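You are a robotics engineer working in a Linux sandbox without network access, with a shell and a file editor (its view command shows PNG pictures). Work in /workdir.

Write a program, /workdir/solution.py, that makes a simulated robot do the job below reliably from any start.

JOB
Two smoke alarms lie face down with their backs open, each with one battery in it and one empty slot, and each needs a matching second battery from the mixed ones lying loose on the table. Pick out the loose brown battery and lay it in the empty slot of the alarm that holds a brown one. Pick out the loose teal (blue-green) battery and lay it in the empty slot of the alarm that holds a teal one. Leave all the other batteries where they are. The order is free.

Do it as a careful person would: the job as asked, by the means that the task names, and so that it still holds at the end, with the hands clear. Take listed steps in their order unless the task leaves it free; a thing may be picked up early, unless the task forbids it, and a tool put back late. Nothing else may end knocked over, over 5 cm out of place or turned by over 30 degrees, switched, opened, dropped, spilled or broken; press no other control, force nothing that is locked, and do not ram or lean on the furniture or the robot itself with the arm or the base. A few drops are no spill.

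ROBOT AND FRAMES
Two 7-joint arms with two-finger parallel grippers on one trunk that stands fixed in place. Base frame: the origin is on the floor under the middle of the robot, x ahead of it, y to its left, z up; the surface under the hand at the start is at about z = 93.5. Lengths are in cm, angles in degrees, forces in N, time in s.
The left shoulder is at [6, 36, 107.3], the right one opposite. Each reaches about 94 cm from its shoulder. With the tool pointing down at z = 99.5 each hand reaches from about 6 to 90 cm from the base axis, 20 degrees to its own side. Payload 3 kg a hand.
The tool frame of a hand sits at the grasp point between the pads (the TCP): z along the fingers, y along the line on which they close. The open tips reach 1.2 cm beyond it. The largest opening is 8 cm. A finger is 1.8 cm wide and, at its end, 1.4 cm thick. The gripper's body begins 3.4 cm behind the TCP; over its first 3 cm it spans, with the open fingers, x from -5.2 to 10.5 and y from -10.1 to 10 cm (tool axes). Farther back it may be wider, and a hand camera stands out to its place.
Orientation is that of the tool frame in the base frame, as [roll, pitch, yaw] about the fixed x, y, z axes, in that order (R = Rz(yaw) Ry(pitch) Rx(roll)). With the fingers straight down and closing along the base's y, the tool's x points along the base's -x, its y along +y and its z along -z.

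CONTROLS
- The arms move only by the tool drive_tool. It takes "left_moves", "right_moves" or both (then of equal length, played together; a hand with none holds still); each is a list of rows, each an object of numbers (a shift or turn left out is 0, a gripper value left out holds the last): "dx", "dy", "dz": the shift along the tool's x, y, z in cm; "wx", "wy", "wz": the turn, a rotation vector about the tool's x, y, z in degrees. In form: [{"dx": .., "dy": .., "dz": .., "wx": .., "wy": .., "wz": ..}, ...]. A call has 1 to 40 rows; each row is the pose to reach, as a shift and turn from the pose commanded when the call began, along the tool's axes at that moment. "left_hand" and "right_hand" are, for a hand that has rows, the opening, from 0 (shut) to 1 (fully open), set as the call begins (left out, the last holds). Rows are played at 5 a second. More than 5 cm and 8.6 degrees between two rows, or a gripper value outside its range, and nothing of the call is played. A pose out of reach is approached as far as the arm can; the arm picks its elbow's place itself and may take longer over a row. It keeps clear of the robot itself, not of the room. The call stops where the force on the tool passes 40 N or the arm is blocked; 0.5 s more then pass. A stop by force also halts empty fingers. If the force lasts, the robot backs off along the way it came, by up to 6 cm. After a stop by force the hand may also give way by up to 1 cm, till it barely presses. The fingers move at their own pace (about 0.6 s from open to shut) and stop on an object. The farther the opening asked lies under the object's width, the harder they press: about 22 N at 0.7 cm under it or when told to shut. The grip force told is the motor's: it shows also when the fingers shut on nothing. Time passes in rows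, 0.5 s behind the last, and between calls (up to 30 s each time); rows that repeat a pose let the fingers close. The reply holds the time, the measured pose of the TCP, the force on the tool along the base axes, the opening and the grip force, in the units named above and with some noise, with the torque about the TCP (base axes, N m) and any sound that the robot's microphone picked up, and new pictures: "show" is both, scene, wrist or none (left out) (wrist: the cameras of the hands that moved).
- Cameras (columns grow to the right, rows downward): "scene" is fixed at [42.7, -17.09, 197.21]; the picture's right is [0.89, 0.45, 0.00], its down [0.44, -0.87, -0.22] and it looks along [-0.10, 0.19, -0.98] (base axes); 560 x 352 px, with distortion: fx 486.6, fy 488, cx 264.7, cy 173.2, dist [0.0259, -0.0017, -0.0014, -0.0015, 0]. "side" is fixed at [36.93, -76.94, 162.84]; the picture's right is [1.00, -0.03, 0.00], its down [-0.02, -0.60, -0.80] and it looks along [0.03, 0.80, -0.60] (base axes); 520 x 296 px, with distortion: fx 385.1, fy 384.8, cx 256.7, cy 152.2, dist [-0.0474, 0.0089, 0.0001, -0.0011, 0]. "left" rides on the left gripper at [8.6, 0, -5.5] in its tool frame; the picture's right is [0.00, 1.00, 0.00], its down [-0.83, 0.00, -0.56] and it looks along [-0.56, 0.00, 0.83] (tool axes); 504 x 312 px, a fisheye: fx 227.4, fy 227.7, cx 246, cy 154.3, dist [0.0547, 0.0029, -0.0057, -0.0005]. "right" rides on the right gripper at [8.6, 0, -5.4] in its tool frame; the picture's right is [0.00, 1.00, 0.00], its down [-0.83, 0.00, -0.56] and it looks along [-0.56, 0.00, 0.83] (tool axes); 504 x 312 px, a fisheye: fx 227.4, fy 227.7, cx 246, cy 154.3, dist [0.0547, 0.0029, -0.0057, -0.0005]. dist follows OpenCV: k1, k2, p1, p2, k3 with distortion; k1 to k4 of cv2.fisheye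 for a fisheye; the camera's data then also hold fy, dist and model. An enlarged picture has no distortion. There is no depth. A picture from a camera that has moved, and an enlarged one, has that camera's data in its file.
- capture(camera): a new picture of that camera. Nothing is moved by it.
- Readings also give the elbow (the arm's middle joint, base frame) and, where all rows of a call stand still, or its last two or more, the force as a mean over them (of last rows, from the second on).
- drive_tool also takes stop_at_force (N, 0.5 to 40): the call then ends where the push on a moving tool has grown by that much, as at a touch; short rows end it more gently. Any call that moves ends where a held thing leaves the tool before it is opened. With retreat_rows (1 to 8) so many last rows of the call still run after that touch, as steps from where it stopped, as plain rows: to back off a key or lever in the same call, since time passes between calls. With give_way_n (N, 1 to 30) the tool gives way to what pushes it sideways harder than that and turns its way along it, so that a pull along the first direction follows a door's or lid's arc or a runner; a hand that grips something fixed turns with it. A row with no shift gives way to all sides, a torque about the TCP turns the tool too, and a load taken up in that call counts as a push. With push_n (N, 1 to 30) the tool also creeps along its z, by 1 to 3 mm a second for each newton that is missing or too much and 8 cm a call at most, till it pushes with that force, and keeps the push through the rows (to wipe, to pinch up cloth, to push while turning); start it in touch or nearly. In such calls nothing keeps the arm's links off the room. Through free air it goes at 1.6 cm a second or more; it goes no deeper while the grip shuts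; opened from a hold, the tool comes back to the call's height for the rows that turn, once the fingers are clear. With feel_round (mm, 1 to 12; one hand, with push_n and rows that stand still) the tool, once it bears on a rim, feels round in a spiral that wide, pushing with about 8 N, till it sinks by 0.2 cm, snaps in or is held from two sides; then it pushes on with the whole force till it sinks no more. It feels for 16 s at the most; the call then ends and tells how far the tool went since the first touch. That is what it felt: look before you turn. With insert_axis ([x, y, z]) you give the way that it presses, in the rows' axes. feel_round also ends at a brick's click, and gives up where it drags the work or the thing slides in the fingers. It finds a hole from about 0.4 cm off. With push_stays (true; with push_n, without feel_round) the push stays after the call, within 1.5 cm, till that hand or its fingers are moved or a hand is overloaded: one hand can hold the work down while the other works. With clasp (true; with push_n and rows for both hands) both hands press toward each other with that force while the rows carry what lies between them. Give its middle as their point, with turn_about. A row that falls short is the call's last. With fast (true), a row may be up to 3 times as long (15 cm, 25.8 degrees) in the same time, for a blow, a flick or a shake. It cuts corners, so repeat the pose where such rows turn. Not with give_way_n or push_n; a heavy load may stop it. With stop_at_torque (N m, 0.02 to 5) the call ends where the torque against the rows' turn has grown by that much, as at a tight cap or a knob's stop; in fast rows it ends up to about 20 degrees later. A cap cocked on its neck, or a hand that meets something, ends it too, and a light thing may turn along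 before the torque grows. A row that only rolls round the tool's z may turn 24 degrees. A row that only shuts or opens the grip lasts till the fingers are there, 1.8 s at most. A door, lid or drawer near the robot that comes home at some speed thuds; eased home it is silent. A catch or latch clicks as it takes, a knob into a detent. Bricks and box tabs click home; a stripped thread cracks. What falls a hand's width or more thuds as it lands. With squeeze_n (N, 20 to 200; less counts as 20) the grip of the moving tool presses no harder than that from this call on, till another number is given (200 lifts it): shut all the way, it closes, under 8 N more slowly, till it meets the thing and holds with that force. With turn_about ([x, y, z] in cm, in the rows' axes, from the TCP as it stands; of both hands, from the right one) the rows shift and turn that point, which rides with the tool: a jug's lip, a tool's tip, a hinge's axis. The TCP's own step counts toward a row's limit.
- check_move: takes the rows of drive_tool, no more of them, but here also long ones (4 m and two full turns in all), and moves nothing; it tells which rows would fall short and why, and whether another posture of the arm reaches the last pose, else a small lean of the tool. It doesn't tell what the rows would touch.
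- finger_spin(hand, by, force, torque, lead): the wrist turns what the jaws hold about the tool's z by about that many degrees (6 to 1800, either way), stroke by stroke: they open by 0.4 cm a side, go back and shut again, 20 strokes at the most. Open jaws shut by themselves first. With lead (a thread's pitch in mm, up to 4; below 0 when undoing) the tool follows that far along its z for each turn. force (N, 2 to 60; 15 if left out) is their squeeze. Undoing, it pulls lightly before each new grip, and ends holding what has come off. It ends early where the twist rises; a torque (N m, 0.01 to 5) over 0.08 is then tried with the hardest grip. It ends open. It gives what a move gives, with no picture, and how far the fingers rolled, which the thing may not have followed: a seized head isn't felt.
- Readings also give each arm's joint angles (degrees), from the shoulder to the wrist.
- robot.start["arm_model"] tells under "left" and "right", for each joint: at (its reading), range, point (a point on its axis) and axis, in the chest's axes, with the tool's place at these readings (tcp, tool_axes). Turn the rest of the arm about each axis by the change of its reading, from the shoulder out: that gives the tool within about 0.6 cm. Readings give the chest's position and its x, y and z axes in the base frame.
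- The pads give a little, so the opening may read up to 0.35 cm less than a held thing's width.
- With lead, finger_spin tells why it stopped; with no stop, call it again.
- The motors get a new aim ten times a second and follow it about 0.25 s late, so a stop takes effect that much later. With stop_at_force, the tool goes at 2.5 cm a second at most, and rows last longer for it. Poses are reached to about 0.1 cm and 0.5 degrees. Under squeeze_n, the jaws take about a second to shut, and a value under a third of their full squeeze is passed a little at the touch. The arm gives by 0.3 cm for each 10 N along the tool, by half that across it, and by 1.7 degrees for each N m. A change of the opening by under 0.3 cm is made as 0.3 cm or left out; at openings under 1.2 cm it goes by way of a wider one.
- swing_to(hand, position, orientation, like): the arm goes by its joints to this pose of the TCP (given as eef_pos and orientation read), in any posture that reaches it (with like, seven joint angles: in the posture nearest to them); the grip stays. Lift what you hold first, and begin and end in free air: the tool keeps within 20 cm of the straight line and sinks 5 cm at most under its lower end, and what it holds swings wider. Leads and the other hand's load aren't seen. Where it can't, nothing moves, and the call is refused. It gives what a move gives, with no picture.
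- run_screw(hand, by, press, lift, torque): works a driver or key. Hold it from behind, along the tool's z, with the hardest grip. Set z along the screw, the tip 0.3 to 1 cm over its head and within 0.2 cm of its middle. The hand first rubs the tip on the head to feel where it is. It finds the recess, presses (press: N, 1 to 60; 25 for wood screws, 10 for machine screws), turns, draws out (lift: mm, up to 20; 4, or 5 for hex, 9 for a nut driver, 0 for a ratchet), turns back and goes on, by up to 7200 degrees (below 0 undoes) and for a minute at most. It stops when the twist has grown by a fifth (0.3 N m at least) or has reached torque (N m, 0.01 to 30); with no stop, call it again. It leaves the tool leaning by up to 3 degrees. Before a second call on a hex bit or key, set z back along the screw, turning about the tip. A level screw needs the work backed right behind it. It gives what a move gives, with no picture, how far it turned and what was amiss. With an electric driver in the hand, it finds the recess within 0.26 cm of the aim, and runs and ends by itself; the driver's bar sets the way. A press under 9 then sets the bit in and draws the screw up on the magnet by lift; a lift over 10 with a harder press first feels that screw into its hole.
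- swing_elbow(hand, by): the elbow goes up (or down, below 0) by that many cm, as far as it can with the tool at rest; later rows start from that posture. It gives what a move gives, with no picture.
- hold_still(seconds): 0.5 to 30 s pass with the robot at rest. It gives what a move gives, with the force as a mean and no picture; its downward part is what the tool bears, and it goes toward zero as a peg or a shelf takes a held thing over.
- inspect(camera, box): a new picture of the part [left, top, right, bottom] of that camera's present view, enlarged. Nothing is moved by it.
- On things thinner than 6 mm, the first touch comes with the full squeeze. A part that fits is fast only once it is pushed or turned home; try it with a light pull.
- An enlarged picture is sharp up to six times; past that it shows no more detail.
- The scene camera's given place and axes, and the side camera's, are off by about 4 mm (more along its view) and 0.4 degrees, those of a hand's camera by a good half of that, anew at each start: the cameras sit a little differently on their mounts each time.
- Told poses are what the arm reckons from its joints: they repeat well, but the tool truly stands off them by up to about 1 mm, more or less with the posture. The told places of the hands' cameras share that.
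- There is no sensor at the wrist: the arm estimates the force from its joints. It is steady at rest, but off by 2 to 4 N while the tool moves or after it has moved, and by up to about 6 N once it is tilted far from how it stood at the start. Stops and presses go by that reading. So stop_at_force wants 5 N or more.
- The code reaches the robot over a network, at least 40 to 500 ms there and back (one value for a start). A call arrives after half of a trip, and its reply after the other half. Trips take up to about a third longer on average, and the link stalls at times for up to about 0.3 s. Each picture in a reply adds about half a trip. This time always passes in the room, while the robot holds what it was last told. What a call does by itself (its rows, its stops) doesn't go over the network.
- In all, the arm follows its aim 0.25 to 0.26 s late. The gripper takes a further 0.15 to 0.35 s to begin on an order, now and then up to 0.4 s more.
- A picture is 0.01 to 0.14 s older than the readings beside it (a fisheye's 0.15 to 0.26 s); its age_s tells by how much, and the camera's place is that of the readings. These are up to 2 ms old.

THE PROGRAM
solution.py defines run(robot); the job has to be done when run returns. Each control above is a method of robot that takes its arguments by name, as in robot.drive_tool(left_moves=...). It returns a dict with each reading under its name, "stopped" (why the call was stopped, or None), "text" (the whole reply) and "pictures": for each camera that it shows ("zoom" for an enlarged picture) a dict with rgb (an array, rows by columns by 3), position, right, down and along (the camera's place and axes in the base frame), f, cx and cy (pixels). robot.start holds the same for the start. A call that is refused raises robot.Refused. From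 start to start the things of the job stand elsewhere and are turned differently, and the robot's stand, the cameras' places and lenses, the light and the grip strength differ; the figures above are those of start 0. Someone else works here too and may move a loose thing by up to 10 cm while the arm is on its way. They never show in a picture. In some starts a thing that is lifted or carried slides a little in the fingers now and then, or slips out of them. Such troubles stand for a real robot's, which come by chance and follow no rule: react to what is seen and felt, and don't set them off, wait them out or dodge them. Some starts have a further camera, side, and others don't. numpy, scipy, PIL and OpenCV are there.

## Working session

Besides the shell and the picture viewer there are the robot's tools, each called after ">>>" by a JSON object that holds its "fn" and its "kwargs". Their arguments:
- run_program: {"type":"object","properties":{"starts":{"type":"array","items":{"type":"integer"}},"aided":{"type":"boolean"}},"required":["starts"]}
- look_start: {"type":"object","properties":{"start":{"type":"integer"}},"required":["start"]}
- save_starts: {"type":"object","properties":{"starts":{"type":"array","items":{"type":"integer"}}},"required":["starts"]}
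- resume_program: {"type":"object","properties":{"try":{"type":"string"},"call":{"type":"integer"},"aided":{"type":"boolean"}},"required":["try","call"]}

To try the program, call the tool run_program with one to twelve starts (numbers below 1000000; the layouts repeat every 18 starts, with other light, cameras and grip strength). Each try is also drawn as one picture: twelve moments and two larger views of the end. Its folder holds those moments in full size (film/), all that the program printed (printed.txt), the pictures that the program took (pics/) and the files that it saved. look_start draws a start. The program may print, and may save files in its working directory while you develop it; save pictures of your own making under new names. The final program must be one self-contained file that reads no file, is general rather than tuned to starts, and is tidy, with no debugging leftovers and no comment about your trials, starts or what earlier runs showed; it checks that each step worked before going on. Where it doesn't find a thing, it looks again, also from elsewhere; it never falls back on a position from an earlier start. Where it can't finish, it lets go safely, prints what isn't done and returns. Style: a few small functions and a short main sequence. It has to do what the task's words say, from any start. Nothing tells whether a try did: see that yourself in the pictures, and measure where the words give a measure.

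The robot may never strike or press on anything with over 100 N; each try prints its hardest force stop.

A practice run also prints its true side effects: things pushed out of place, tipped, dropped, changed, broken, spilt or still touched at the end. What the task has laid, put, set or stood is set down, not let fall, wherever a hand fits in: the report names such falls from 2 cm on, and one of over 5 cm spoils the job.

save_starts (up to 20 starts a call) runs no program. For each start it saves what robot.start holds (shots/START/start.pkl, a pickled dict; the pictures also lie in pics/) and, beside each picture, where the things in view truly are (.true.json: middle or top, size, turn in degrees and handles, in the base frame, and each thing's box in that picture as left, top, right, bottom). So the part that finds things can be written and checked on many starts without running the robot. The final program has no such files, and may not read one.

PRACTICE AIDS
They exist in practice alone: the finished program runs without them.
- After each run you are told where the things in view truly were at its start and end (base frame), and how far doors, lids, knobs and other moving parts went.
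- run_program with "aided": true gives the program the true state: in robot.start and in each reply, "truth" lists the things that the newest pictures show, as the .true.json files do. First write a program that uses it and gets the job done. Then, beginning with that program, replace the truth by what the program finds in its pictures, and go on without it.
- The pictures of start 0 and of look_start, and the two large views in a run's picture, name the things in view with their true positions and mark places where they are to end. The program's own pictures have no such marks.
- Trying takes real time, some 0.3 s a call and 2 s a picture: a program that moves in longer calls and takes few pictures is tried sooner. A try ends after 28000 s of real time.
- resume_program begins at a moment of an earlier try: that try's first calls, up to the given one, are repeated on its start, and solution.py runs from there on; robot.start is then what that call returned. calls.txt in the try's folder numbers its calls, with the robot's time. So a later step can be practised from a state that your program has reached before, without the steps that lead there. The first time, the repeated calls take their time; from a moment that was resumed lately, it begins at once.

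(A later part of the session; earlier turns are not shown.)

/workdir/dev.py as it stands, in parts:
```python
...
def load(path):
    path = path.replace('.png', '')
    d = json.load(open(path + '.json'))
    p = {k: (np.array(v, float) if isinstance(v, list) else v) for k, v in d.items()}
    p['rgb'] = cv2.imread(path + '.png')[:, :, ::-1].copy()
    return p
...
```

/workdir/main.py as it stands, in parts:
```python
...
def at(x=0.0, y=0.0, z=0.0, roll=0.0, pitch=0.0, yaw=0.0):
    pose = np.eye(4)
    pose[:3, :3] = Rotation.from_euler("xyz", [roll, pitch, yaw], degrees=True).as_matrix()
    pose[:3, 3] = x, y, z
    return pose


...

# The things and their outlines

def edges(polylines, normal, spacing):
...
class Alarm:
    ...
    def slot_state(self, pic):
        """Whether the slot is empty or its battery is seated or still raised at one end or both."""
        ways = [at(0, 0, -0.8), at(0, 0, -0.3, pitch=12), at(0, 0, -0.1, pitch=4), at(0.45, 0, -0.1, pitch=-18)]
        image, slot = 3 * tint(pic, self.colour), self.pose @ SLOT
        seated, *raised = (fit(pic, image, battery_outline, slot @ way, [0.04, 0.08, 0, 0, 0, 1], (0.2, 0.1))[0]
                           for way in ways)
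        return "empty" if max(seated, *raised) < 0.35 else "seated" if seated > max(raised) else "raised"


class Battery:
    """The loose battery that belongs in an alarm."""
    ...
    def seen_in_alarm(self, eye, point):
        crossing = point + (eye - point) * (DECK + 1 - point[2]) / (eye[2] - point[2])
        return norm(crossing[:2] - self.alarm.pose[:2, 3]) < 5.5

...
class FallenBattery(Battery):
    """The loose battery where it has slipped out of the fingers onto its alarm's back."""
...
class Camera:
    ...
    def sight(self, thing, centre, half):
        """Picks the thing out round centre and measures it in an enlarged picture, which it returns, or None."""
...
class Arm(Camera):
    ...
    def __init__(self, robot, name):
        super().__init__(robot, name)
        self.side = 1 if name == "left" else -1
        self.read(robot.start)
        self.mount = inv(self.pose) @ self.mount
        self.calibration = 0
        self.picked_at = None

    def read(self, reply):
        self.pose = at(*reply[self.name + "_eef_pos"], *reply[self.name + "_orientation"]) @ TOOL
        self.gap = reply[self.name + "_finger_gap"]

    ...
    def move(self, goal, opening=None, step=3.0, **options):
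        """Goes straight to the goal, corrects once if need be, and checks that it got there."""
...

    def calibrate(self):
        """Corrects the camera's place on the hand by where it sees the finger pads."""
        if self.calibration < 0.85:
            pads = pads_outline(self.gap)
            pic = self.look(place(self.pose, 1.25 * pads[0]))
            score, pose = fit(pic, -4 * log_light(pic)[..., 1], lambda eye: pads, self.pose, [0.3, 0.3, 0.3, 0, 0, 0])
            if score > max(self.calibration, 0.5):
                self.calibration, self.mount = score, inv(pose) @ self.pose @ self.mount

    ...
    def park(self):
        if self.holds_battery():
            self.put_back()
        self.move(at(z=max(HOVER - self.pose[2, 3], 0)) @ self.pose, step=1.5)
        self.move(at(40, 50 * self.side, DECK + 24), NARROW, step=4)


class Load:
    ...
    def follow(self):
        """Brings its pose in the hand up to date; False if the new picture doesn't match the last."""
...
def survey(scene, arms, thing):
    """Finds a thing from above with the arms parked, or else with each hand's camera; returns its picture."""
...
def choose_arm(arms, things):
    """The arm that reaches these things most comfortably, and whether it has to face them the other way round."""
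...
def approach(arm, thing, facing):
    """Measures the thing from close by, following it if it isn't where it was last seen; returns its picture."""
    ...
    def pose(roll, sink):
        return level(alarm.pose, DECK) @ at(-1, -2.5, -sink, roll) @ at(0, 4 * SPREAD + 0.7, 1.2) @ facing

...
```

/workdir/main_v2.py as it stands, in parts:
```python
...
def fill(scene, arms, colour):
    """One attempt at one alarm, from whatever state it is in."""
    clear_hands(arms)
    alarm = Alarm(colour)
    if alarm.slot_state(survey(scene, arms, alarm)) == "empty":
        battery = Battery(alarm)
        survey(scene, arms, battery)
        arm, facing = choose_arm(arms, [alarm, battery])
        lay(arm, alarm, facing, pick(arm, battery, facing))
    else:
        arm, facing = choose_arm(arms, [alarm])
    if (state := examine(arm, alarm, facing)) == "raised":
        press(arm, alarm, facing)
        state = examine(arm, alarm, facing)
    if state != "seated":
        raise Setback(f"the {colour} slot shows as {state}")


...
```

View /workdir/v/seat.png

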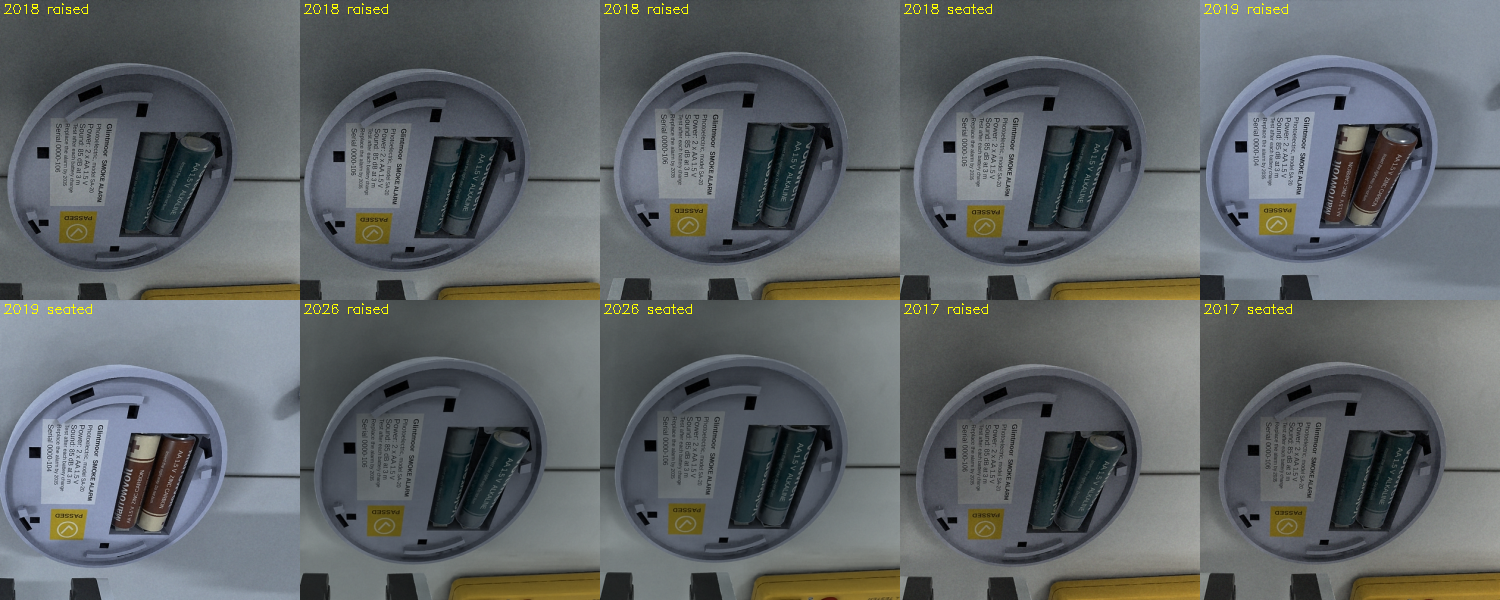

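```bash
cd /workdir && python3 - <<'E'
s = open('main.py').read()
def rep(a, b):
    global s
    assert s.count(a) == 1, (s.count(a), a)
    s = s.replace(a, b)
rep('''        return "empty" if max(seated, *raised) < 0.35 else "seated" if seated > max(raised) else "raised"
''', '''        if max(seated, *raised) < 0.35:
            return "empty"
        return "raised" if max(raised) > seated + 0.06 else "seated"
''')
open('main.py', 'w').write(s)
E
sed -n '205,300p;395,600p' main.py; python3 -m pyflakes main.py 2>&1 | head
```

```text
    along = np.outer(np.tile(np.linspace(-2.3, BAND - 0.1, 14), 2), AXIS)
    return (np.vstack([RADIUS * sides + along, RADIUS * arc + BAND * AXIS, 0.62 * arc - 2.5 * AXIS]),
            np.vstack([sides, np.tile(AXIS, (9, 1)), np.tile(-AXIS, (9, 1))]))


def battery_surface(end):
    """Points on a battery's upper side and on one of its ends (1 or -1)."""
    top = RADIUS * circle(np.radians(np.linspace(40, 140, 9)))[:, None] + np.outer(np.linspace(-2.35, 2.35, 40), AXIS)
    disc = circle(np.radians(np.arange(0, 360, 24)))[:, None] * np.linspace(0.1, 0.7, 7)[:, None] + end * 2.47 * AXIS
    return np.vstack([*top, *disc])


class Alarm:
    """The alarm that holds a battery of this colour."""
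    least_contrast = 0.28

    def __init__(self, colour):
        self.colour, self.name, self.pose = colour, f"alarm with a {colour} battery", None

    def candidates(self, pic, centre, half):
        parts = [(tint(pic, self.colour), (0.45, 1.3, 3.7, 1.4)), (tint(pic, "yellow"), MARKS[1])]
        return search(pic, parts, [*centre, DECK - 0.2], half)

    def measure(self, pic, guess):
        return fit(pic, -4 * log_light(pic)[..., 2], alarm_outline, level(guess, DECK), [0.3, 0.3, 0.1, 0, 0, 5])

    def view(self, facing):
        return level(self.pose @ at(0, 1.5) @ facing @ at(3), HOVER)

    def touch(self, facing):
        return level(self.pose @ at(-1, 1.5) @ facing, DECK + 1)

    def slot_state(self, pic):
        """Whether the slot is empty or its battery is seated or still raised at one end or both."""
        ways = [at(0, 0, -0.8), at(0, 0, -0.3, pitch=12), at(0, 0, -0.1, pitch=4), at(0.45, 0, -0.1, pitch=-18)]
        image, slot = 3 * tint(pic, self.colour), self.pose @ SLOT
        seated, *raised = (fit(pic, image, battery_outline, slot @ way, [0.04, 0.08, 0, 0, 0, 1], (0.2, 0.1))[0]
                           for way in ways)
        if max(seated, *raised) < 0.35:
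            return "empty"
        return "raised" if max(raised) > seated + 0.06 else "seated"


class Battery:
    """The loose battery that belongs in an alarm."""
    least_contrast, height = 0.42, TABLE + RADIUS

    def __init__(self, alarm):
        self.alarm, self.colour, self.name, self.pose = alarm, alarm.colour, f"loose {alarm.colour} battery", None

    def candidates(self, pic, centre, half):
        light = log_light(pic)
        light -= np.percentile(light[..., 1], 70)
        not_table = np.clip(np.maximum(5 * np.ptp(light, axis=2), -2 * light.max(2) - 1), 0, 1).astype(np.float32)
        parts = [(image, (0, 0, 3.7, 1.4)) for image in (tint(pic, self.colour), not_table)]
        return [(score, pose) for score, pose in search(pic, parts, [*centre, TABLE + 1], half)
                if not self.seen_in_alarm(pic["pose"][:3, 3], pose[:3, 3])]

    def seen_in_alarm(self, eye, point):
        crossing = point + (eye - point) * (DECK + 1 - point[2]) / (eye[2] - point[2])
        return norm(crossing[:2] - self.alarm.pose[:2, 3]) < 5.5

    def measure(self, pic, guess):
        """The plus end is the one where a paler band of the same hue goes on."""
        band = RADIUS * circle(np.radians(np.linspace(50, 130, 7)))[:, None] + np.outer(np.linspace(1.4, 2.3, 9), AXIS)
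        hue = chroma(pic, self.colour).real.astype(np.float32)
        ways = [fit(pic, 3 * tint(pic, self.colour), battery_outline,
                    level(guess, self.height) @ at(yaw=yaw) @ at(0.65), [0.4, 0.2, 0, 0, 0, 5]) for yaw in (0, 180)]
        return min(ways, key=lambda way: abs(sample(pic, hue, place(way[1], band)) - PALE).mean())

    def view(self, facing):
        return level(self.pose @ facing @ at(3), HOVER)

    def touch(self, facing):
        return self.pose @ at(-0.9, 0, 0.89) @ facing


class FallenBattery(Battery):
    """The loose battery where it has slipped out of the fingers onto its alarm's back."""
    least_contrast, height = 0.3, DECK + 0.85

    def candidates(self, pic, centre, half):
        """The battery that the alarm holds already is dimmed, so that it isn't taken for this one."""
        corners = place(self.alarm.pose, [(-1.7, 0.5, -0.5), (2.7, 0.5, -0.5), (2.7, 2.2, -0.5), (-1.7, 2.2, -0.5)])
        image = tint(pic, self.colour)
        image *= cv2.fillConvexPoly(np.ones_like(image), project(pic, corners).astype(np.int32), 0.3)
        return search(pic, [(image, (0, 0, 3.7, 1.4))], [*self.alarm.pose[:2, 3], self.height], 5.5)


# The robot

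class Camera:
    def __init__(self, robot, name):
        self.robot, self.name, self.lens = robot, name, robot.start["pictures"][name]
        self.pose, self.mount = np.eye(4), np.eye(4)
        self.mount[:3] = np.transpose([self.lens[key] for key in ("right", "down", "along", "position")])
        if self.calibration < 0.85:
            pads = pads_outline(self.gap)
            pic = self.look(place(self.pose, 1.25 * pads[0]))
            score, pose = fit(pic, -4 * log_light(pic)[..., 1], lambda eye: pads, self.pose, [0.3, 0.3, 0.3, 0, 0, 0])
            if score > max(self.calibration, 0.5):
                self.calibration, self.mount = score, inv(pose) @ self.pose @ self.mount

    def put_back(self):
        """Sets a battery that is still held down where it was picked up."""
        self.move(level(self.pose, HOVER), step=1.5)
        self.move(level(self.picked_at, HOVER), step=2)
        self.drive(np.linspace(self.pose, self.picked_at, 8), stop_at_force=8)
        self.grip(NARROW)

    def park(self):
        if self.holds_battery():
            self.put_back()
        self.move(at(z=max(HOVER - self.pose[2, 3], 0)) @ self.pose, step=1.5)
        self.move(at(40, 50 * self.side, DECK + 24), NARROW, step=4)


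class Load:
    """A battery in a hand. It may slide there, so it is followed from picture to picture."""

    def __init__(self, arm, in_hand):
        self.arm, self.in_hand = arm, in_hand
        self.surface = battery_surface(-np.sign(in_hand[0, 0]))
        self.seen = self.look(), arm.pose @ in_hand

    def look(self):
        if not self.arm.holds_battery():
            raise Setback("the battery slipped out of the fingers")
        corners = [(x, y, z) for x in (-3.3, 3.3) for y in (-1, 1) for z in (-0.8, 0.8)]
        return self.arm.look(place(self.arm.pose @ self.in_hand, corners))

    def follow(self):
        """Brings its pose in the hand up to date; False if the new picture doesn't match the last."""
        pic = self.look()
        score, pose = track(*self.seen, pic, self.arm.pose @ self.in_hand, self.surface)
        if score > 0.4:
            self.in_hand = inv(self.arm.pose) @ pose
        self.seen = pic, self.arm.pose @ self.in_hand
        return score > 0.4


# The steps

def clear_hands(arms):
    for arm in arms:
        arm.park()


def survey(scene, arms, thing):
    """Finds a thing from above with the arms parked, or else with each hand's camera; returns its picture."""
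    if pic := scene.sight(thing, (32, 0), 50):
        return pic
    for x in (30, 45):
        for arm in arms:
            arm.move(at(x, 15 * arm.side, DECK + 18))
            pic = arm.sight(thing, (x + 5, 15 * arm.side), 30)
            arm.park()
            if pic:
                return pic
    raise Setback(f"no {thing.name} in sight")


def choose_arm(arms, things):
    """The arm that reaches these things most comfortably, and whether it has to face them the other way round."""
    def strain(arm):
        return max(abs(norm(thing.pose[:2, 3] - SHOULDERS[arm.name]) - 50) for thing in things)

    for arm in sorted(arms, key=strain):
        for facing in (at(), at(yaw=180)):
            if arm.reaches([pose for thing in things for pose in (thing.view(facing), thing.touch(facing))]):
                return arm, facing
    raise Setback("out of reach: " + " with the ".join(thing.name for thing in things))


def approach(arm, thing, facing):
    """Measures the thing from close by, following it if it isn't where it was last seen; returns its picture."""
    for back in (0, 0, 10, 0):
        if arm.holds_battery():
            arm.move(thing.view(facing) @ at(-back), step=2)
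        else:
            arm.move(thing.view(facing) @ at(-back), NARROW)
            arm.calibrate()
        if pic := arm.sight(thing, thing.pose[:2, 3], 15):
            off = inv(arm.pose) @ thing.view(facing)
            if norm(off[:2, 3]) < 2 and abs(angles_of(off)[2]) < 15:
                return pic
            if not arm.reaches([thing.view(facing)]):
                raise Setback(f"the {thing.name} lies differently now")
    raise Setback(f"lost sight of the {thing.name}")


def find_battery(scene, arms, alarm):
    """The battery for this alarm: on the table, or else on the alarm's back."""
    try:
        survey(scene, arms, battery := Battery(alarm))
    except Setback:
        arm, facing = choose_arm(arms, [alarm])
        approach(arm, alarm, facing)
        arm.move(at(z=5) @ arm.pose)
        if not arm.sight(battery := FallenBattery(alarm), alarm.pose[:2, 3], 6):
            raise
        arm.park()
    return battery


def pick(arm, battery, facing):
    """Takes the battery near its minus end and lifts it."""
    approach(arm, battery, facing)
    grasp = battery.touch(facing)
    arm.move(level(grasp, HOVER))
    arm.move(at(z=2.2) @ grasp, stop_at_force=10)
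    arm.move(grasp, stop_at_force=10)
    arm.picked_at = arm.pose
    x, _, z = (inv(arm.pose) @ battery.pose)[:3, 3]
    arm.grip(0)
    if not arm.holds_battery():
        arm.grip(NARROW)
        raise Setback(f"the fingers missed the {battery.name}")
    load = Load(arm, at(x, 0, z) @ facing)
    arm.move(level(arm.pose, HOVER), step=1.5)
    load.follow()  # no match is no fault here: an alarm may have hidden the battery where it lay
    return load


def lay(arm, alarm, facing, load):
    """Carries the battery over and lets it go just above the slot, plus end first, allowing for any slide."""
    def release(lift):
        goal = alarm.pose @ SLOT @ at(-0.2, pitch=20) @ inv(load.in_hand)
        goal[2, 3] = DECK + 1.98 + lift
        return goal

    approach(arm, alarm, facing)
    for lift in (2.2, 0.9):
        if not load.follow() or abs(angles_of(load.in_hand)[1]) > 25:
            raise Setback("the battery has slid too far in the fingers")
        arm.move(release(lift), step=2)
    arm.move(release(0))
    arm.grip(RELEASE)
    arm.move(release(2))


def press(arm, alarm, facing):
    """Rolls one finger onto the battery's raised end while the other keeps the alarm from tipping."""
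    def pose(roll, sink):
        return level(alarm.pose, DECK) @ at(-1, -2.5, -sink, roll) @ at(0, 4 * SPREAD + 0.7, 1.2) @ facing

    arm.move(pose(16, -1.5), SPREAD)
    arm.move(pose(16, -0.1))
    rolling = [pose(16 - k, 0.02 * k) for k in range(1, 19)]
    arm.drive(rolling + [pose(-2, 0.36 + 0.07 * min(k, 5)) for k in range(1, 8)], stop_at_force=30)
    went_down = arm.pose[2, 3] < DECK + 1.45
    arm.move(at(z=3) @ arm.pose, step=1)
    if not went_down:
        raise Setback(f"the {alarm.colour} battery did not go all the way down")


def examine(arm, alarm, facing, allowed):
    """Checks the state of the slot from the side, where a battery's height shows."""
    state = alarm.slot_state(approach(arm, alarm, at(0, -4.5) @ facing))
    if state not in allowed:
        raise Setback(f"the {alarm.colour} slot shows as {state}")


def fill(scene, arms, colour):
    """One attempt at one alarm, from whatever state it is in."""
    clear_hands(arms)
    alarm = Alarm(colour)
    if alarm.slot_state(survey(scene, arms, alarm)) == "empty":
        battery = find_battery(scene, arms, alarm)
        arm, facing = choose_arm(arms, [alarm, battery])
        lay(arm, alarm, facing, pick(arm, battery, facing))
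    else:
        arm, facing = choose_arm(arms, [alarm])
    examine(arm, alarm, facing, ("raised", "seated"))
    press(arm, alarm, facing)
    examine(arm, alarm, facing, ("seated",))


def persist(robot, step, *arguments):
    """Tries a step several times; whether it worked in the end."""
    for _ in range(ATTEMPTS):
        try:
            step(*arguments)
            return True
        except (Setback, robot.Refused) as setback:
            print(f"Setback: {setback}")
    return False


def run(robot):
    scene, arms = Camera(robot, "scene"), [Arm(robot, "left"), Arm(robot, "right")]
    for colour in COLOURS:
        if persist(robot, fill, scene, arms, colour):
            print(f"The {colour} battery is in its slot.")
        else:
            print(f"Not done: the {colour} battery is not seated in its slot.")
    if not persist(robot, clear_hands, arms):
        print("Not done: the hands are not clear.")
python3.13: No module named pyflakes
```

```bash
cd /workdir && python3 - <<'E'
s = open('main.py').read()
def rep(a, b):
    global s
    assert s.count(a) == 1, (s.count(a), a)
    s = s.replace(a, b)
rep('''    try:
        survey(scene, arms, battery := Battery(alarm))
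    except Setback:
        arm, facing = choose_arm(arms, [alarm])
        approach(arm, alarm, facing)
        arm.move(at(z=5) @ arm.pose)
        if not arm.sight(battery := FallenBattery(alarm), alarm.pose[:2, 3], 6):
''', '''    battery = Battery(alarm)
    try:
        survey(scene, arms, battery)
    except Setback:
        battery = FallenBattery(alarm)
        arm, facing = choose_arm(arms, [alarm])
        approach(arm, alarm, facing)
        arm.move(at(z=5) @ arm.pose)
        if not arm.sight(battery, alarm.pose[:2, 3], 6):
''')
rep('''# The things and their outlines
''', '''# The things and their outlines. Each thing gives its candidates in a picture, measures one of them,
# and tells the poses from which a hand views and touches it. A hand's facing is along its x or against it.
''')
rep('''class Camera:
''', '''class Camera:
    """A camera whose pictures carry its pose and the colour that white has in them."""

''')
rep('''    def seen_in_alarm(self, eye, point):
''', '''    def seen_in_alarm(self, eye, point):
        """Whether the line of sight to the point ends on the alarm's back instead."""
''')
rep('''    def calibrate(self):
''', '''    def calibrate(self):
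''')
rep("self.calibration = 0\n", "self.pad_score = 0\n")
rep("if self.calibration < 0.85:", "if self.pad_score < 0.85:")
rep("max(self.calibration, 0.5)", "max(self.pad_score, 0.5)")
rep("self.calibration, self.mount =", "self.pad_score, self.mount =")
rep('''    def park(self):
''', '''    def park(self):
        """Lets go safely and moves to the side, out of the scene camera's view of the work."""
''')
rep('''    load.follow()  # no match is no fault here: an alarm may have hidden the battery where it lay
''', '''    load.follow()  # a mismatch is allowed here, since an alarm can hide a battery that lies behind it
''')
open('main.py', 'w').write(s)
E
awk 'length>120' main.py; wc -l main.py; cp main.py solution.py; python3 -c "import solution"; grep -n "open(\|pickle\|truth\|print" solution.py
```

```text
603 main.py
591:            print(f"Setback: {setback}")
599:            print(f"The {colour} battery is in its slot.")
601:            print(f"Not done: the {colour} battery is not seated in its slot.")
603:        print("Not done: the hands are not clear.")
```

>>> {"fn": "run_program", "kwargs": {"starts": [3018,3019,3020,3021,3022,3023,310007,420011,530017,640019,750023,860029]}}

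```text
start 3018: the program ran to its end; ended at 134 s after 89 calls; force stops 0; side effects: none; picture: runs/020_start3018/film.png
truly, at the start (base frame, cm): alarm four outer battery middle [23.1, -8.5, 94.2], turned -6.0 degrees; alarm four outer battery slot top [45.1, -17.1, 96.3], turned -90.0 degrees; alarm six outer battery middle [29.1, 15.0, 94.2], turned 141.0 degrees; alarm six outer battery slot top [45.1, 7.9, 96.3], turned -90.0 degrees; tester needle middle [60.1, 20.3, 95.9], turned to 0.0 degrees (shut 0.0, open 92.0); load button middle [57.4, 15.4, 95.8], slid to -0.0 (shut 0.0, open 0.2); battery tester middle [60.0, 17.0, 95.4], turned -86.0 degrees; aerosol cap middle [90.0, 30.0, 108.6], turned -75.0 degrees; number one smoke alarm middle [82.1, -20.8, 96.0], turned -73.0 degrees; paint brush middle [71.0, 33.0, 94.3], turned -28.0 degrees; alarm four inner battery middle [44.9, -18.7, 97.0], turned -180.0 degrees; alarm one test button middle [85.7, -18.9, 96.2], slid to -0.0 (shut 0.0, open 0.1); number five smoke alarm middle [72.0, -41.5, 96.0], turned -78.0 degrees; number four smoke alarm middle [45.0, -20.0, 95.8], turned -90.0 degrees; alarm back plate middle [55.0, -38.0, 93.8], turned -90.0 degrees; number two smoke alarm middle [84.3, -34.1, 96.0], turned -72.0 degrees
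truly, at the end (base frame, cm): alarm four outer battery middle [45.3, -17.0, 97.0], turned 0.0 degrees; alarm four outer battery slot top [45.3, -17.1, 96.3], turned -91.0 degrees; alarm six outer battery middle [45.3, 8.0, 97.0], turned -1.0 degrees; alarm six outer battery slot top [45.3, 8.0, 96.3], turned -91.0 degrees; pen middle [53.0, 42.0, 94.0], turned -78.0 degrees; test record pad middle [54.0, 60.0, 93.8], turned -87.0 degrees; alarm back plate middle [55.0, -38.0, 93.8], turned -90.0 degrees; empty battery carton middle [60.5, 48.5, 95.0], turned -76.0 degrees; new battery box front clip middle [63.1, -66.0, 97.9], turned to -0.0 degrees (shut 0.0, open 95.0); rubber stamp middle [65.0, 65.5, 97.4], turned -98.0 degrees; number four smoke alarm middle [45.1, -20.0, 95.8], turned -91.0 degrees; new battery box lid middle [68.7, -65.7, 98.7], turned -87.0 degrees; new battery middle [67.5, -59.9, 94.5], turned 3.0 degrees; new battery middle [67.1, -61.4, 94.5], turned 3.0 degrees; rechargeable battery middle [69.0, 46.0, 94.2], turned -11.0 degrees; alarm four inner battery middle [45.0, -18.6, 97.0], turned 179.0 degrees
truly, parts that move: tester needle turns from 0 (shut) to 92 (open) degrees: 0 at the start, 0 to 0 on the way, 0 at the end; load button slides from 0 (shut) to 2 (open) mm: -0 at the start, -0 to -0 on the way, -0 at the end; alarm one test button slides from 0 (shut) to 1 (open) mm: -0 at the start, -0 to -0 on the way, -0 at the end; alarm four outer battery slot spring slides from 0 (shut) to 4 (open) mm: -0 at the start, -0 to 2.2 on the way, 2.2 at the end; new battery box front clip turns from 0 (shut) to 95 (open) degrees: -0 at the start, -0 to -0 on the way, -0 at the end; new battery box left clip turns from 0 (shut) to 95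 (open) degrees: -0 at the start, -0 to -0 on the way, -0 at the end; alarm six outer battery slot spring slides from 0 (shut) to 4 (open) mm: -0 at the start, -0 to 2.2 on the way, 2.1 at the end; alarm four inner battery slot spring slides from 0 (shut) to 4 (open) mm: 2 at the start, 2 to 2.2 on the way, 2 at the end
The brown battery is in its slot.
The teal battery is in its slot.

start 3019: the program ran to its end; ended at 134 s after 89 calls; force stops 0; side effects: none; picture: runs/020_start3019/film.png
truly, at the start (base frame, cm): alarm four outer battery middle [39.3, -28.5, 94.2], turned 76.0 degrees; alarm four outer battery slot top [45.1, -12.1, 96.3], turned -90.0 degrees; alarm six outer battery middle [28.7, -3.5, 94.2], turned 101.0 degrees; alarm six outer battery slot top [45.1, 12.9, 96.3], turned -90.0 degrees; alarm back plate middle [55.0, -33.0, 93.8], turned -90.0 degrees; alarm six inner battery middle [44.9, 11.3, 97.0], turned -180.0 degrees; number six smoke alarm middle [45.0, 10.0, 95.8], turned -90.0 degrees; new battery box front clip middle [63.1, -61.0, 97.9], turned to -0.0 degrees (shut 0.0, open 95.0); number five smoke alarm middle [72.0, -36.5, 96.0], turned -78.0 degrees; new battery box lid middle [68.7, -60.7, 98.7], turned -87.0 degrees; new battery middle [67.5, -54.9, 94.5], turned 3.0 degrees; new battery middle [67.1, -56.4, 94.5], turned 3.0 degrees; load button middle [57.4, 20.4, 95.8], slid to -0.0 (shut 0.0, open 0.2); new battery middle [67.1, -57.9, 94.5], turned -177.0 degrees; spent battery middle [40.0, -2.5, 94.2], turned -50.0 degrees; new battery middle [67.2, -59.3, 94.5], turned 3.0 degrees
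truly, at the end (base frame, cm): alarm four outer battery middle [45.2, -12.0, 97.0], turned 0.0 degrees; alarm four outer battery slot top [45.2, -12.0, 96.3], turned -90.0 degrees; alarm six outer battery middle [45.3, 12.9, 97.0], turned -1.0 degrees; alarm six outer battery slot top [45.3, 12.9, 96.3], turned -91.0 degrees; pen middle [53.0, 47.0, 94.0], turned -78.0 degrees; empty battery carton middle [60.5, 53.5, 95.0], turned -76.0 degrees; test record pad middle [54.0, 65.0, 93.8], turned -87.0 degrees; new battery box front clip middle [63.1, -61.0, 97.9], turned to -0.0 degrees (shut 0.0, open 95.0); alarm back plate middle [55.0, -33.0, 93.8], turned -90.0 degrees; new battery box lid middle [68.7, -60.7, 98.7], turned -87.0 degrees; new battery middle [67.1, -56.4, 94.5], turned 3.0 degrees; new battery middle [67.5, -54.9, 94.5], turned 3.0 degrees; new battery middle [67.1, -57.9, 94.5], turned -177.0 degrees; new battery middle [67.2, -59.3, 94.5], turned 3.0 degrees; rechargeable battery middle [69.0, 51.0, 94.2], turned -11.0 degrees; new battery middle [67.3, -62.3, 94.5], turned 3.0 degrees
truly, parts that move: new battery box front clip turns from 0 (shut) to 95 (open) degrees: -0 at the start, -0 to -0 on the way, -0 at the end; load button slides from 0 (shut) to 2 (open) mm: -0 at the start, -0 to -0 on the way, -0 at the end; alarm four outer battery slot spring slides from 0 (shut) to 4 (open) mm: -0 at the start, -0 to 2.2 on the way, 2.2 at the end; alarm five test button slides from 0 (shut) to 1 (open) mm: -0 at the start, -0 to -0 on the way, -0 at the end; alarm four inner battery slot spring slides from 0 (shut) to 4 (open) mm: 2 at the start, 2 to 2.2 on the way, 2 at the end; new battery box left clip turns from 0 (shut) to 95 (open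) degrees: -0 at the start, -0 to -0 on the way, -0 at the end; alarm six test button slides from 0 (shut) to 1 (open) mm: -0 at the start, -0 to -0 on the way, -0 at the end; alarm six outer battery slot spring slides from 0 (shut) to 4 (open) mm: -0 at the start, -0 to 2.2 on the way, 2.1 at the end
The brown battery is in its slot.
The teal battery is in its slot.

start 3020: the program ran to its end; ended at 135 s after 92 calls; force stops 0; side effects: none; picture: runs/020_start3020/film.png
truly, at the start (base frame, cm): alarm four outer battery middle [40.3, -27.3, 94.2], turned -174.0 degrees; alarm four outer battery slot top [55.1, -12.1, 96.3], turned -90.0 degrees; alarm six outer battery middle [59.4, -4.8, 94.2], turned -117.0 degrees; alarm six outer battery slot top [55.1, 12.9, 96.3], turned -90.0 degrees; alarm six inner battery middle [54.9, 11.3, 97.0], turned -180.0 degrees; number six smoke alarm middle [55.0, 10.0, 95.8], turned -90.0 degrees; rechargeable battery middle [38.0, 10.0, 94.2], turned 30.0 degrees; alarm four inner battery middle [54.9, -13.7, 97.0], turned -180.0 degrees; number four smoke alarm middle [55.0, -15.0, 95.8], turned -90.0 degrees; alarm back plate middle [65.0, -33.0, 93.8], turned -90.0 degrees; tester cradle spring middle [67.8, 16.9, 96.4], slid to -0.0 (shut 0.0, open 0.4); spent battery middle [50.0, -2.5, 94.2], turned -50.0 degrees; load button middle [67.4, 20.4, 95.8], slid to -0.0 (shut 0.0, open 0.2); battery tester middle [70.0, 22.0, 95.4], turned -86.0 degrees; new battery middle [38.0, -15.0, 94.2], turned -20.0 degrees; number five smoke alarm middle [82.0, -36.5, 96.0], turned -78.0 degrees
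truly, at the end (base frame, cm): alarm four outer battery middle [55.4, -12.0, 97.0], turned -1.0 degrees; alarm four outer battery slot top [55.4, -12.0, 96.3], turned -91.0 degrees; alarm six outer battery middle [55.3, 12.9, 97.0], turned 0.0 degrees; alarm six outer battery slot top [55.3, 13.0, 96.3], turned -90.0 degrees; pen middle [63.0, 47.0, 94.0], turned -78.0 degrees; test record pad middle [64.0, 65.0, 93.8], turned -87.0 degrees; empty battery carton middle [70.5, 53.5, 95.0], turned -76.0 degrees; alarm back plate middle [65.0, -33.0, 93.8], turned -90.0 degrees; new battery box front clip middle [73.1, -61.0, 97.9], turned to -0.0 degrees (shut 0.0, open 95.0); new battery middle [38.0, -15.0, 94.2], turned -20.0 degrees
truly, parts that move: tester cradle spring slides from 0 (shut) to 4 (open) mm: -0 at the start, -0 to -0 on the way, -0 at the end; load button slides from 0 (shut) to 2 (open) mm: -0 at the start, -0 to -0 on the way, -0 at the end; new battery box front clip turns from 0 (shut) to 95 (open) degrees: -0 at the start, -0 to -0 on the way, -0 at the end; alarm four outer battery slot spring slides from 0 (shut) to 4 (open) mm: -0 at the start, -0 to 2.2 on the way, 2.2 at the end; alarm four inner battery slot spring slides from 0 (shut) to 4 (open) mm: 2 at the start, 2 to 2.2 on the way, 2 at the end; alarm six outer battery slot spring slides from 0 (shut) to 4 (open) mm: -0 at the start, -0 to 2.2 on the way, 2.1 at the end; alarm six inner battery slot spring slides from 0 (shut) to 4 (open) mm: 2.1 at the start, 2.1 to 2.2 on the way, 2.1 at the end
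The brown battery is in its slot.
The teal battery is in its slot.

start 3021: the program ran to its end; ended at 154 s after 91 calls; force stops 0; side effects: none; picture: runs/020_start3021/film.png
truly, at the start (base frame, cm): alarm four outer battery middle [27.8, -21.5, 94.2], turned 107.0 degrees; alarm four outer battery slot top [45.1, -12.1, 96.3], turned -90.0 degrees; alarm six outer battery middle [39.3, 23.9, 94.2], turned -44.0 degrees; alarm six outer battery slot top [45.1, 12.9, 96.3], turned -90.0 degrees; battery tester middle [60.0, 22.0, 95.4], turned -86.0 degrees; load button middle [57.4, 20.4, 95.8], slid to -0.0 (shut 0.0, open 0.2); paint brush middle [71.0, 38.0, 94.3], turned -28.0 degrees; aerosol cap middle [90.0, 35.0, 108.6], turned -75.0 degrees; pen middle [53.0, 47.0, 94.0], turned -78.0 degrees; rechargeable battery middle [69.0, 51.0, 94.2], turned -11.0 degrees; empty battery carton middle [60.5, 53.5, 95.0], turned -76.0 degrees; alarm back plate middle [55.0, -33.0, 93.8], turned -90.0 degrees; alarm four inner battery middle [44.9, -13.7, 97.0], turned -180.0 degrees; number four smoke alarm middle [45.0, -15.0, 95.8], turned -90.0 degrees; number five smoke alarm middle [72.0, -36.6, 96.0], turned -78.0 degrees; alarm six inner battery middle [44.9, 11.3, 97.0], turned -180.0 degrees
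truly, at the end (base frame, cm): alarm four outer battery middle [45.1, -12.1, 97.0], turned -1.0 degrees; alarm four outer battery slot top [45.1, -12.0, 96.3], turned -91.0 degrees; alarm six outer battery middle [45.4, 12.8, 97.0], turned -1.0 degrees; alarm six outer battery slot top [45.4, 12.8, 96.3], turned -91.0 degrees; pen middle [53.0, 47.0, 94.0], turned -78.0 degrees; empty battery carton middle [60.5, 53.5, 95.0], turned -76.0 degrees; test record pad middle [54.0, 65.0, 93.8], turned -87.0 degrees; new battery box front clip middle [63.1, -61.0, 97.9], turned to -0.0 degrees (shut 0.0, open 95.0); alarm back plate middle [55.0, -33.0, 93.8], turned -90.0 degrees; new battery box left clip middle [68.3, -52.1, 97.9], turned to -0.0 degrees (shut 0.0, open 95.0); new battery box lid middle [68.7, -60.8, 98.7], turned -87.0 degrees; new battery middle [67.1, -56.4, 94.5], turned 3.0 degrees; new battery middle [67.5, -54.9, 94.5], turned 3.0 degrees; new battery middle [67.1, -57.9, 94.5], turned -177.0 degrees; new battery middle [67.2, -59.4, 94.5], turned 3.0 degrees; rechargeable battery middle [69.0, 51.0, 94.2], turned -11.0 degrees
truly, parts that move: load button slides from 0 (shut) to 2 (open) mm: -0 at the start, -0 to -0 on the way, -0 at the end; alarm four outer battery slot spring slides from 0 (shut) to 4 (open) mm: -0 at the start, -0 to 2.2 on the way, 2.2 at the end; new battery box left clip turns from 0 (shut) to 95 (open) degrees: -0 at the start, -0 to -0 on the way, -0 at the end; new battery box front clip turns from 0 (shut) to 95 (open) degrees: -0 at the start, -0 to -0 on the way, -0 at the end; alarm six outer battery slot spring slides from 0 (shut) to 4 (open) mm: -0 at the start, -0 to 2.2 on the way, 2.1 at the end; alarm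 four inner battery slot spring slides from 0 (shut) to 4 (open) mm: 2 at the start, 2 to 2.2 on the way, 2 at the end; alarm six inner battery slot spring slides from 0 (shut) to 4 (open) mm: 2.1 at the start, 2.1 to 2.2 on the way, 2.1 at the end
The brown battery is in its slot.
The teal battery is in its slot.

start 3022: the program ran to its end; ended at 139 s after 90 calls; force stops 0; side effects: none; picture: runs/020_start3022/film.png
truly, at the start (base frame, cm): alarm four outer battery middle [34.5, -0.4, 94.2], turned -74.0 degrees; alarm four outer battery slot top [55.1, -12.1, 96.3], turned -90.0 degrees; alarm six outer battery middle [44.9, 4.7, 94.2], turned 144.0 degrees; alarm six outer battery slot top [55.1, 12.9, 96.3], turned -90.0 degrees; alarm four inner battery middle [54.9, -13.7, 97.0], turned -180.0 degrees; number four smoke alarm middle [55.0, -15.0, 95.8], turned -90.0 degrees; alarm six inner battery middle [54.9, 11.3, 97.0], turned -180.0 degrees; number six smoke alarm middle [55.0, 10.0, 95.8], turned -90.0 degrees; load button middle [67.4, 20.4, 95.8], slid to -0.0 (shut 0.0, open 0.2); alarm back plate middle [65.0, -33.0, 93.8], turned -90.0 degrees; battery tester middle [70.0, 22.0, 95.4], turned -86.0 degrees; rechargeable battery middle [38.0, 10.0, 94.2], turned 30.0 degrees; spent battery middle [50.0, -2.5, 94.2], turned -50.0 degrees; new battery middle [38.0, -15.0, 94.2], turned -20.0 degrees; pen middle [63.0, 47.0, 94.0], turned -78.0 degrees; number five smoke alarm middle [82.0, -36.6, 96.0], turned -78.0 degrees
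truly, at the end (base frame, cm): alarm four outer battery middle [55.5, -12.1, 97.0], turned -3.0 degrees; alarm four outer battery slot top [55.5, -12.0, 96.3], turned -93.0 degrees; alarm six outer battery middle [55.2, 12.9, 97.0], turned -1.0 degrees; alarm six outer battery slot top [55.2, 13.0, 96.3], turned -91.0 degrees; pen middle [63.0, 47.0, 94.0], turned -78.0 degrees; test record pad middle [64.0, 65.0, 93.8], turned -87.0 degrees; empty battery carton middle [70.5, 53.5, 95.0], turned -76.0 degrees; alarm back plate middle [65.0, -33.0, 93.8], turned -90.0 degrees; new battery box front clip middle [73.1, -61.0, 97.9], turned to -0.0 degrees (shut 0.0, open 95.0); new battery middle [38.0, -15.0, 94.2], turned -20.0 degrees
truly, parts that move: load button slides from 0 (shut) to 2 (open) mm: -0 at the start, -0 to -0 on the way, -0 at the end; alarm five test button slides from 0 (shut) to 1 (open) mm: -0 at the start, -0 to -0 on the way, -0 at the end; new battery box front clip turns from 0 (shut) to 95 (open) degrees: -0 at the start, -0 to -0 on the way, -0 at the end; alarm four outer battery slot spring slides from 0 (shut) to 4 (open) mm: -0 at the start, -0 to 2.2 on the way, 2.2 at the end; alarm six outer battery slot spring slides from 0 (shut) to 4 (open) mm: -0 at the start, -0 to 2.2 on the way, 2.1 at the end; alarm four inner battery slot spring slides from 0 (shut) to 4 (open) mm: 2 at the start, 2 to 2.2 on the way, 2 at the end; new battery box left clip turns from 0 (shut) to 95 (open) degrees: -0 at the start, -0 to -0 on the way, -0 at the end; alarm six inner battery slot spring slides from 0 (shut) to 4 (open) mm: 2.1 at the start, 2.1 to 2.2 on the way, 2.1 at the end
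The brown battery is in its slot.
The teal battery is in its slot.

start 3023: the program ran to its end; ended at 122 s after 91 calls; force stops 0; side effects: none; picture: runs/020_start3023/film.png
truly, at the start (base frame, cm): alarm four outer battery middle [28.1, 3.1, 94.2], turned 173.0 degrees; alarm four outer battery slot top [50.1, -12.1, 96.3], turned -90.0 degrees; alarm six outer battery middle [56.2, 0.8, 94.2], turned 127.0 degrees; alarm six outer battery slot top [50.1, 12.9, 96.3], turned -90.0 degrees; alarm four inner battery middle [49.9, -13.7, 97.0], turned -180.0 degrees; number four smoke alarm middle [50.0, -15.0, 95.8], turned -90.0 degrees; alarm four outer battery slot spring middle [47.5, -12.1, 96.9], slid to -0.0 (shut 0.0, open 0.4); load button middle [62.4, 20.4, 95.8], slid to -0.0 (shut 0.0, open 0.2); alarm back plate middle [60.0, -33.0, 93.8], turned -90.0 degrees; alarm six inner battery middle [49.9, 11.3, 97.0], turned -180.0 degrees; alarm six outer battery slot spring middle [47.5, 12.9, 96.9], slid to -0.0 (shut 0.0, open 0.4); battery tester middle [65.0, 22.0, 95.4], turned -86.0 degrees; number six smoke alarm middle [50.0, 10.0, 95.8], turned -90.0 degrees; number five smoke alarm middle [77.0, -36.6, 96.0], turned -78.0 degrees; number one smoke alarm middle [87.1, -15.9, 96.0], turned -73.0 degrees; spent battery middle [45.0, -2.5, 94.2], turned -50.0 degrees
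truly, at the end (base frame, cm): alarm four outer battery middle [50.2, -12.1, 97.0], turned -2.0 degrees; alarm four outer battery slot top [50.2, -12.0, 96.3], turned -91.0 degrees; alarm six outer battery middle [50.3, 13.0, 97.0], turned -1.0 degrees; alarm six outer battery slot top [50.3, 13.0, 96.3], turned -91.0 degrees; pen middle [58.0, 47.0, 94.0], turned -78.0 degrees; empty battery carton middle [65.5, 53.5, 95.0], turned -76.0 degrees; alarm back plate middle [60.0, -33.0, 93.8], turned -90.0 degrees; new battery box left clip middle [73.3, -52.1, 97.9], turned to -0.0 degrees (shut 0.0, open 95.0); new battery box lid middle [73.7, -60.8, 98.7], turned -87.0 degrees; new battery middle [72.1, -56.4, 94.5], turned 3.0 degrees; new battery middle [72.5, -54.9, 94.5], turned 3.0 degrees; new battery middle [72.1, -57.9, 94.5], turned -177.0 degrees; new battery middle [72.2, -59.4, 94.5], turned 3.0 degrees; rechargeable battery middle [74.0, 51.0, 94.2], turned -11.0 degrees; new battery box middle [73.7, -60.8, 96.1], turned -87.0 degrees; number four smoke alarm middle [50.0, -14.9, 95.8], turned -91.0 degrees
truly, parts that move: alarm four outer battery slot spring slides from 0 (shut) to 4 (open) mm: -0 at the start, -0 to 2.2 on the way, 2.2 at the end; load button slides from 0 (shut) to 2 (open) mm: -0 at the start, -0 to -0 on the way, -0 at the end; alarm six outer battery slot spring slides from 0 (shut) to 4 (open) mm: -0 at the start, -0 to 2.2 on the way, 2.1 at the end; new battery box front clip turns from 0 (shut) to 95 (open) degrees: -0 at the start, -0 to -0 on the way, -0 at the end; new battery box left clip turns from 0 (shut) to 95 (open) degrees: -0 at the start, -0 to -0 on the way, -0 at the end; alarm four inner battery slot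 spring slides from 0 (shut) to 4 (open) mm: 2 at the start, 2 to 2.2 on the way, 2 at the end; alarm six inner battery slot spring slides from 0 (shut) to 4 (open) mm: 2.1 at the start, 2.1 to 2.2 on the way, 2.1 at the end
The brown battery is in its slot.
The teal battery is in its slot.

start 310007: the program ran to its end; ended at 145 s after 91 calls; force stops 0; side effects: none; picture: runs/020_start310007/film.png
truly, at the start (base frame, cm): alarm four outer battery middle [39.6, -24.1, 94.2], turned -122.0 degrees; alarm four outer battery slot top [50.1, -12.1, 96.3], turned -90.0 degrees; alarm six outer battery middle [30.0, 19.1, 94.2], turned 11.0 degrees; alarm six outer battery slot top [50.1, 12.9, 96.3], turned -90.0 degrees; load button middle [62.4, 20.4, 95.8], slid to -0.0 (shut 0.0, open 0.2); battery tester middle [65.0, 22.0, 95.4], turned -86.0 degrees; alarm back plate middle [60.0, -33.0, 93.8], turned -90.0 degrees; alarm six inner battery middle [49.9, 11.3, 97.0], turned -180.0 degrees; alarm six outer battery slot spring middle [47.5, 12.9, 96.9], slid to -0.0 (shut 0.0, open 0.4); number four smoke alarm middle [50.0, -15.0, 95.8], turned -90.0 degrees; alarm four inner battery middle [49.9, -13.7, 97.0], turned -180.0 degrees; number six smoke alarm middle [50.0, 10.0, 95.8], turned -90.0 degrees; alarm four outer battery slot spring middle [47.5, -12.1, 96.9], slid to -0.0 (shut 0.0, open 0.4); number five smoke alarm middle [77.0, -36.6, 96.0], turned -78.0 degrees; paint brush middle [76.0, 38.0, 94.3], turned -28.0 degrees; pen middle [58.0, 47.0, 94.0], turned -78.0 degrees
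truly, at the end (base frame, cm): alarm four outer battery middle [50.4, -11.9, 97.0], turned -1.0 degrees; alarm four outer battery slot top [50.4, -12.0, 96.3], turned -92.0 degrees; alarm six outer battery middle [50.3, 13.1, 97.0], turned -2.0 degrees; alarm six outer battery slot top [50.3, 13.0, 96.3], turned -92.0 degrees; pen middle [58.0, 47.0, 94.0], turned -78.0 degrees; test record pad middle [59.0, 65.0, 93.8], turned -87.0 degrees; empty battery carton middle [65.5, 53.5, 95.0], turned -76.0 degrees; alarm back plate middle [60.0, -33.0, 93.8], turned -90.0 degrees; new battery box left clip middle [73.3, -52.1, 97.9], turned to -0.0 degrees (shut 0.0, open 95.0); new battery box lid middle [73.7, -60.8, 98.7], turned -87.0 degrees; new battery middle [72.1, -56.4, 94.5], turned 3.0 degrees; new battery middle [72.5, -54.9, 94.5], turned 3.0 degrees; new battery middle [72.1, -57.9, 94.5], turned -177.0 degrees; new battery middle [72.2, -59.4, 94.5], turned 3.0 degrees; rechargeable battery middle [74.0, 51.0, 94.2], turned -11.0 degrees; new battery box middle [73.7, -60.8, 96.1], turned -87.0 degrees
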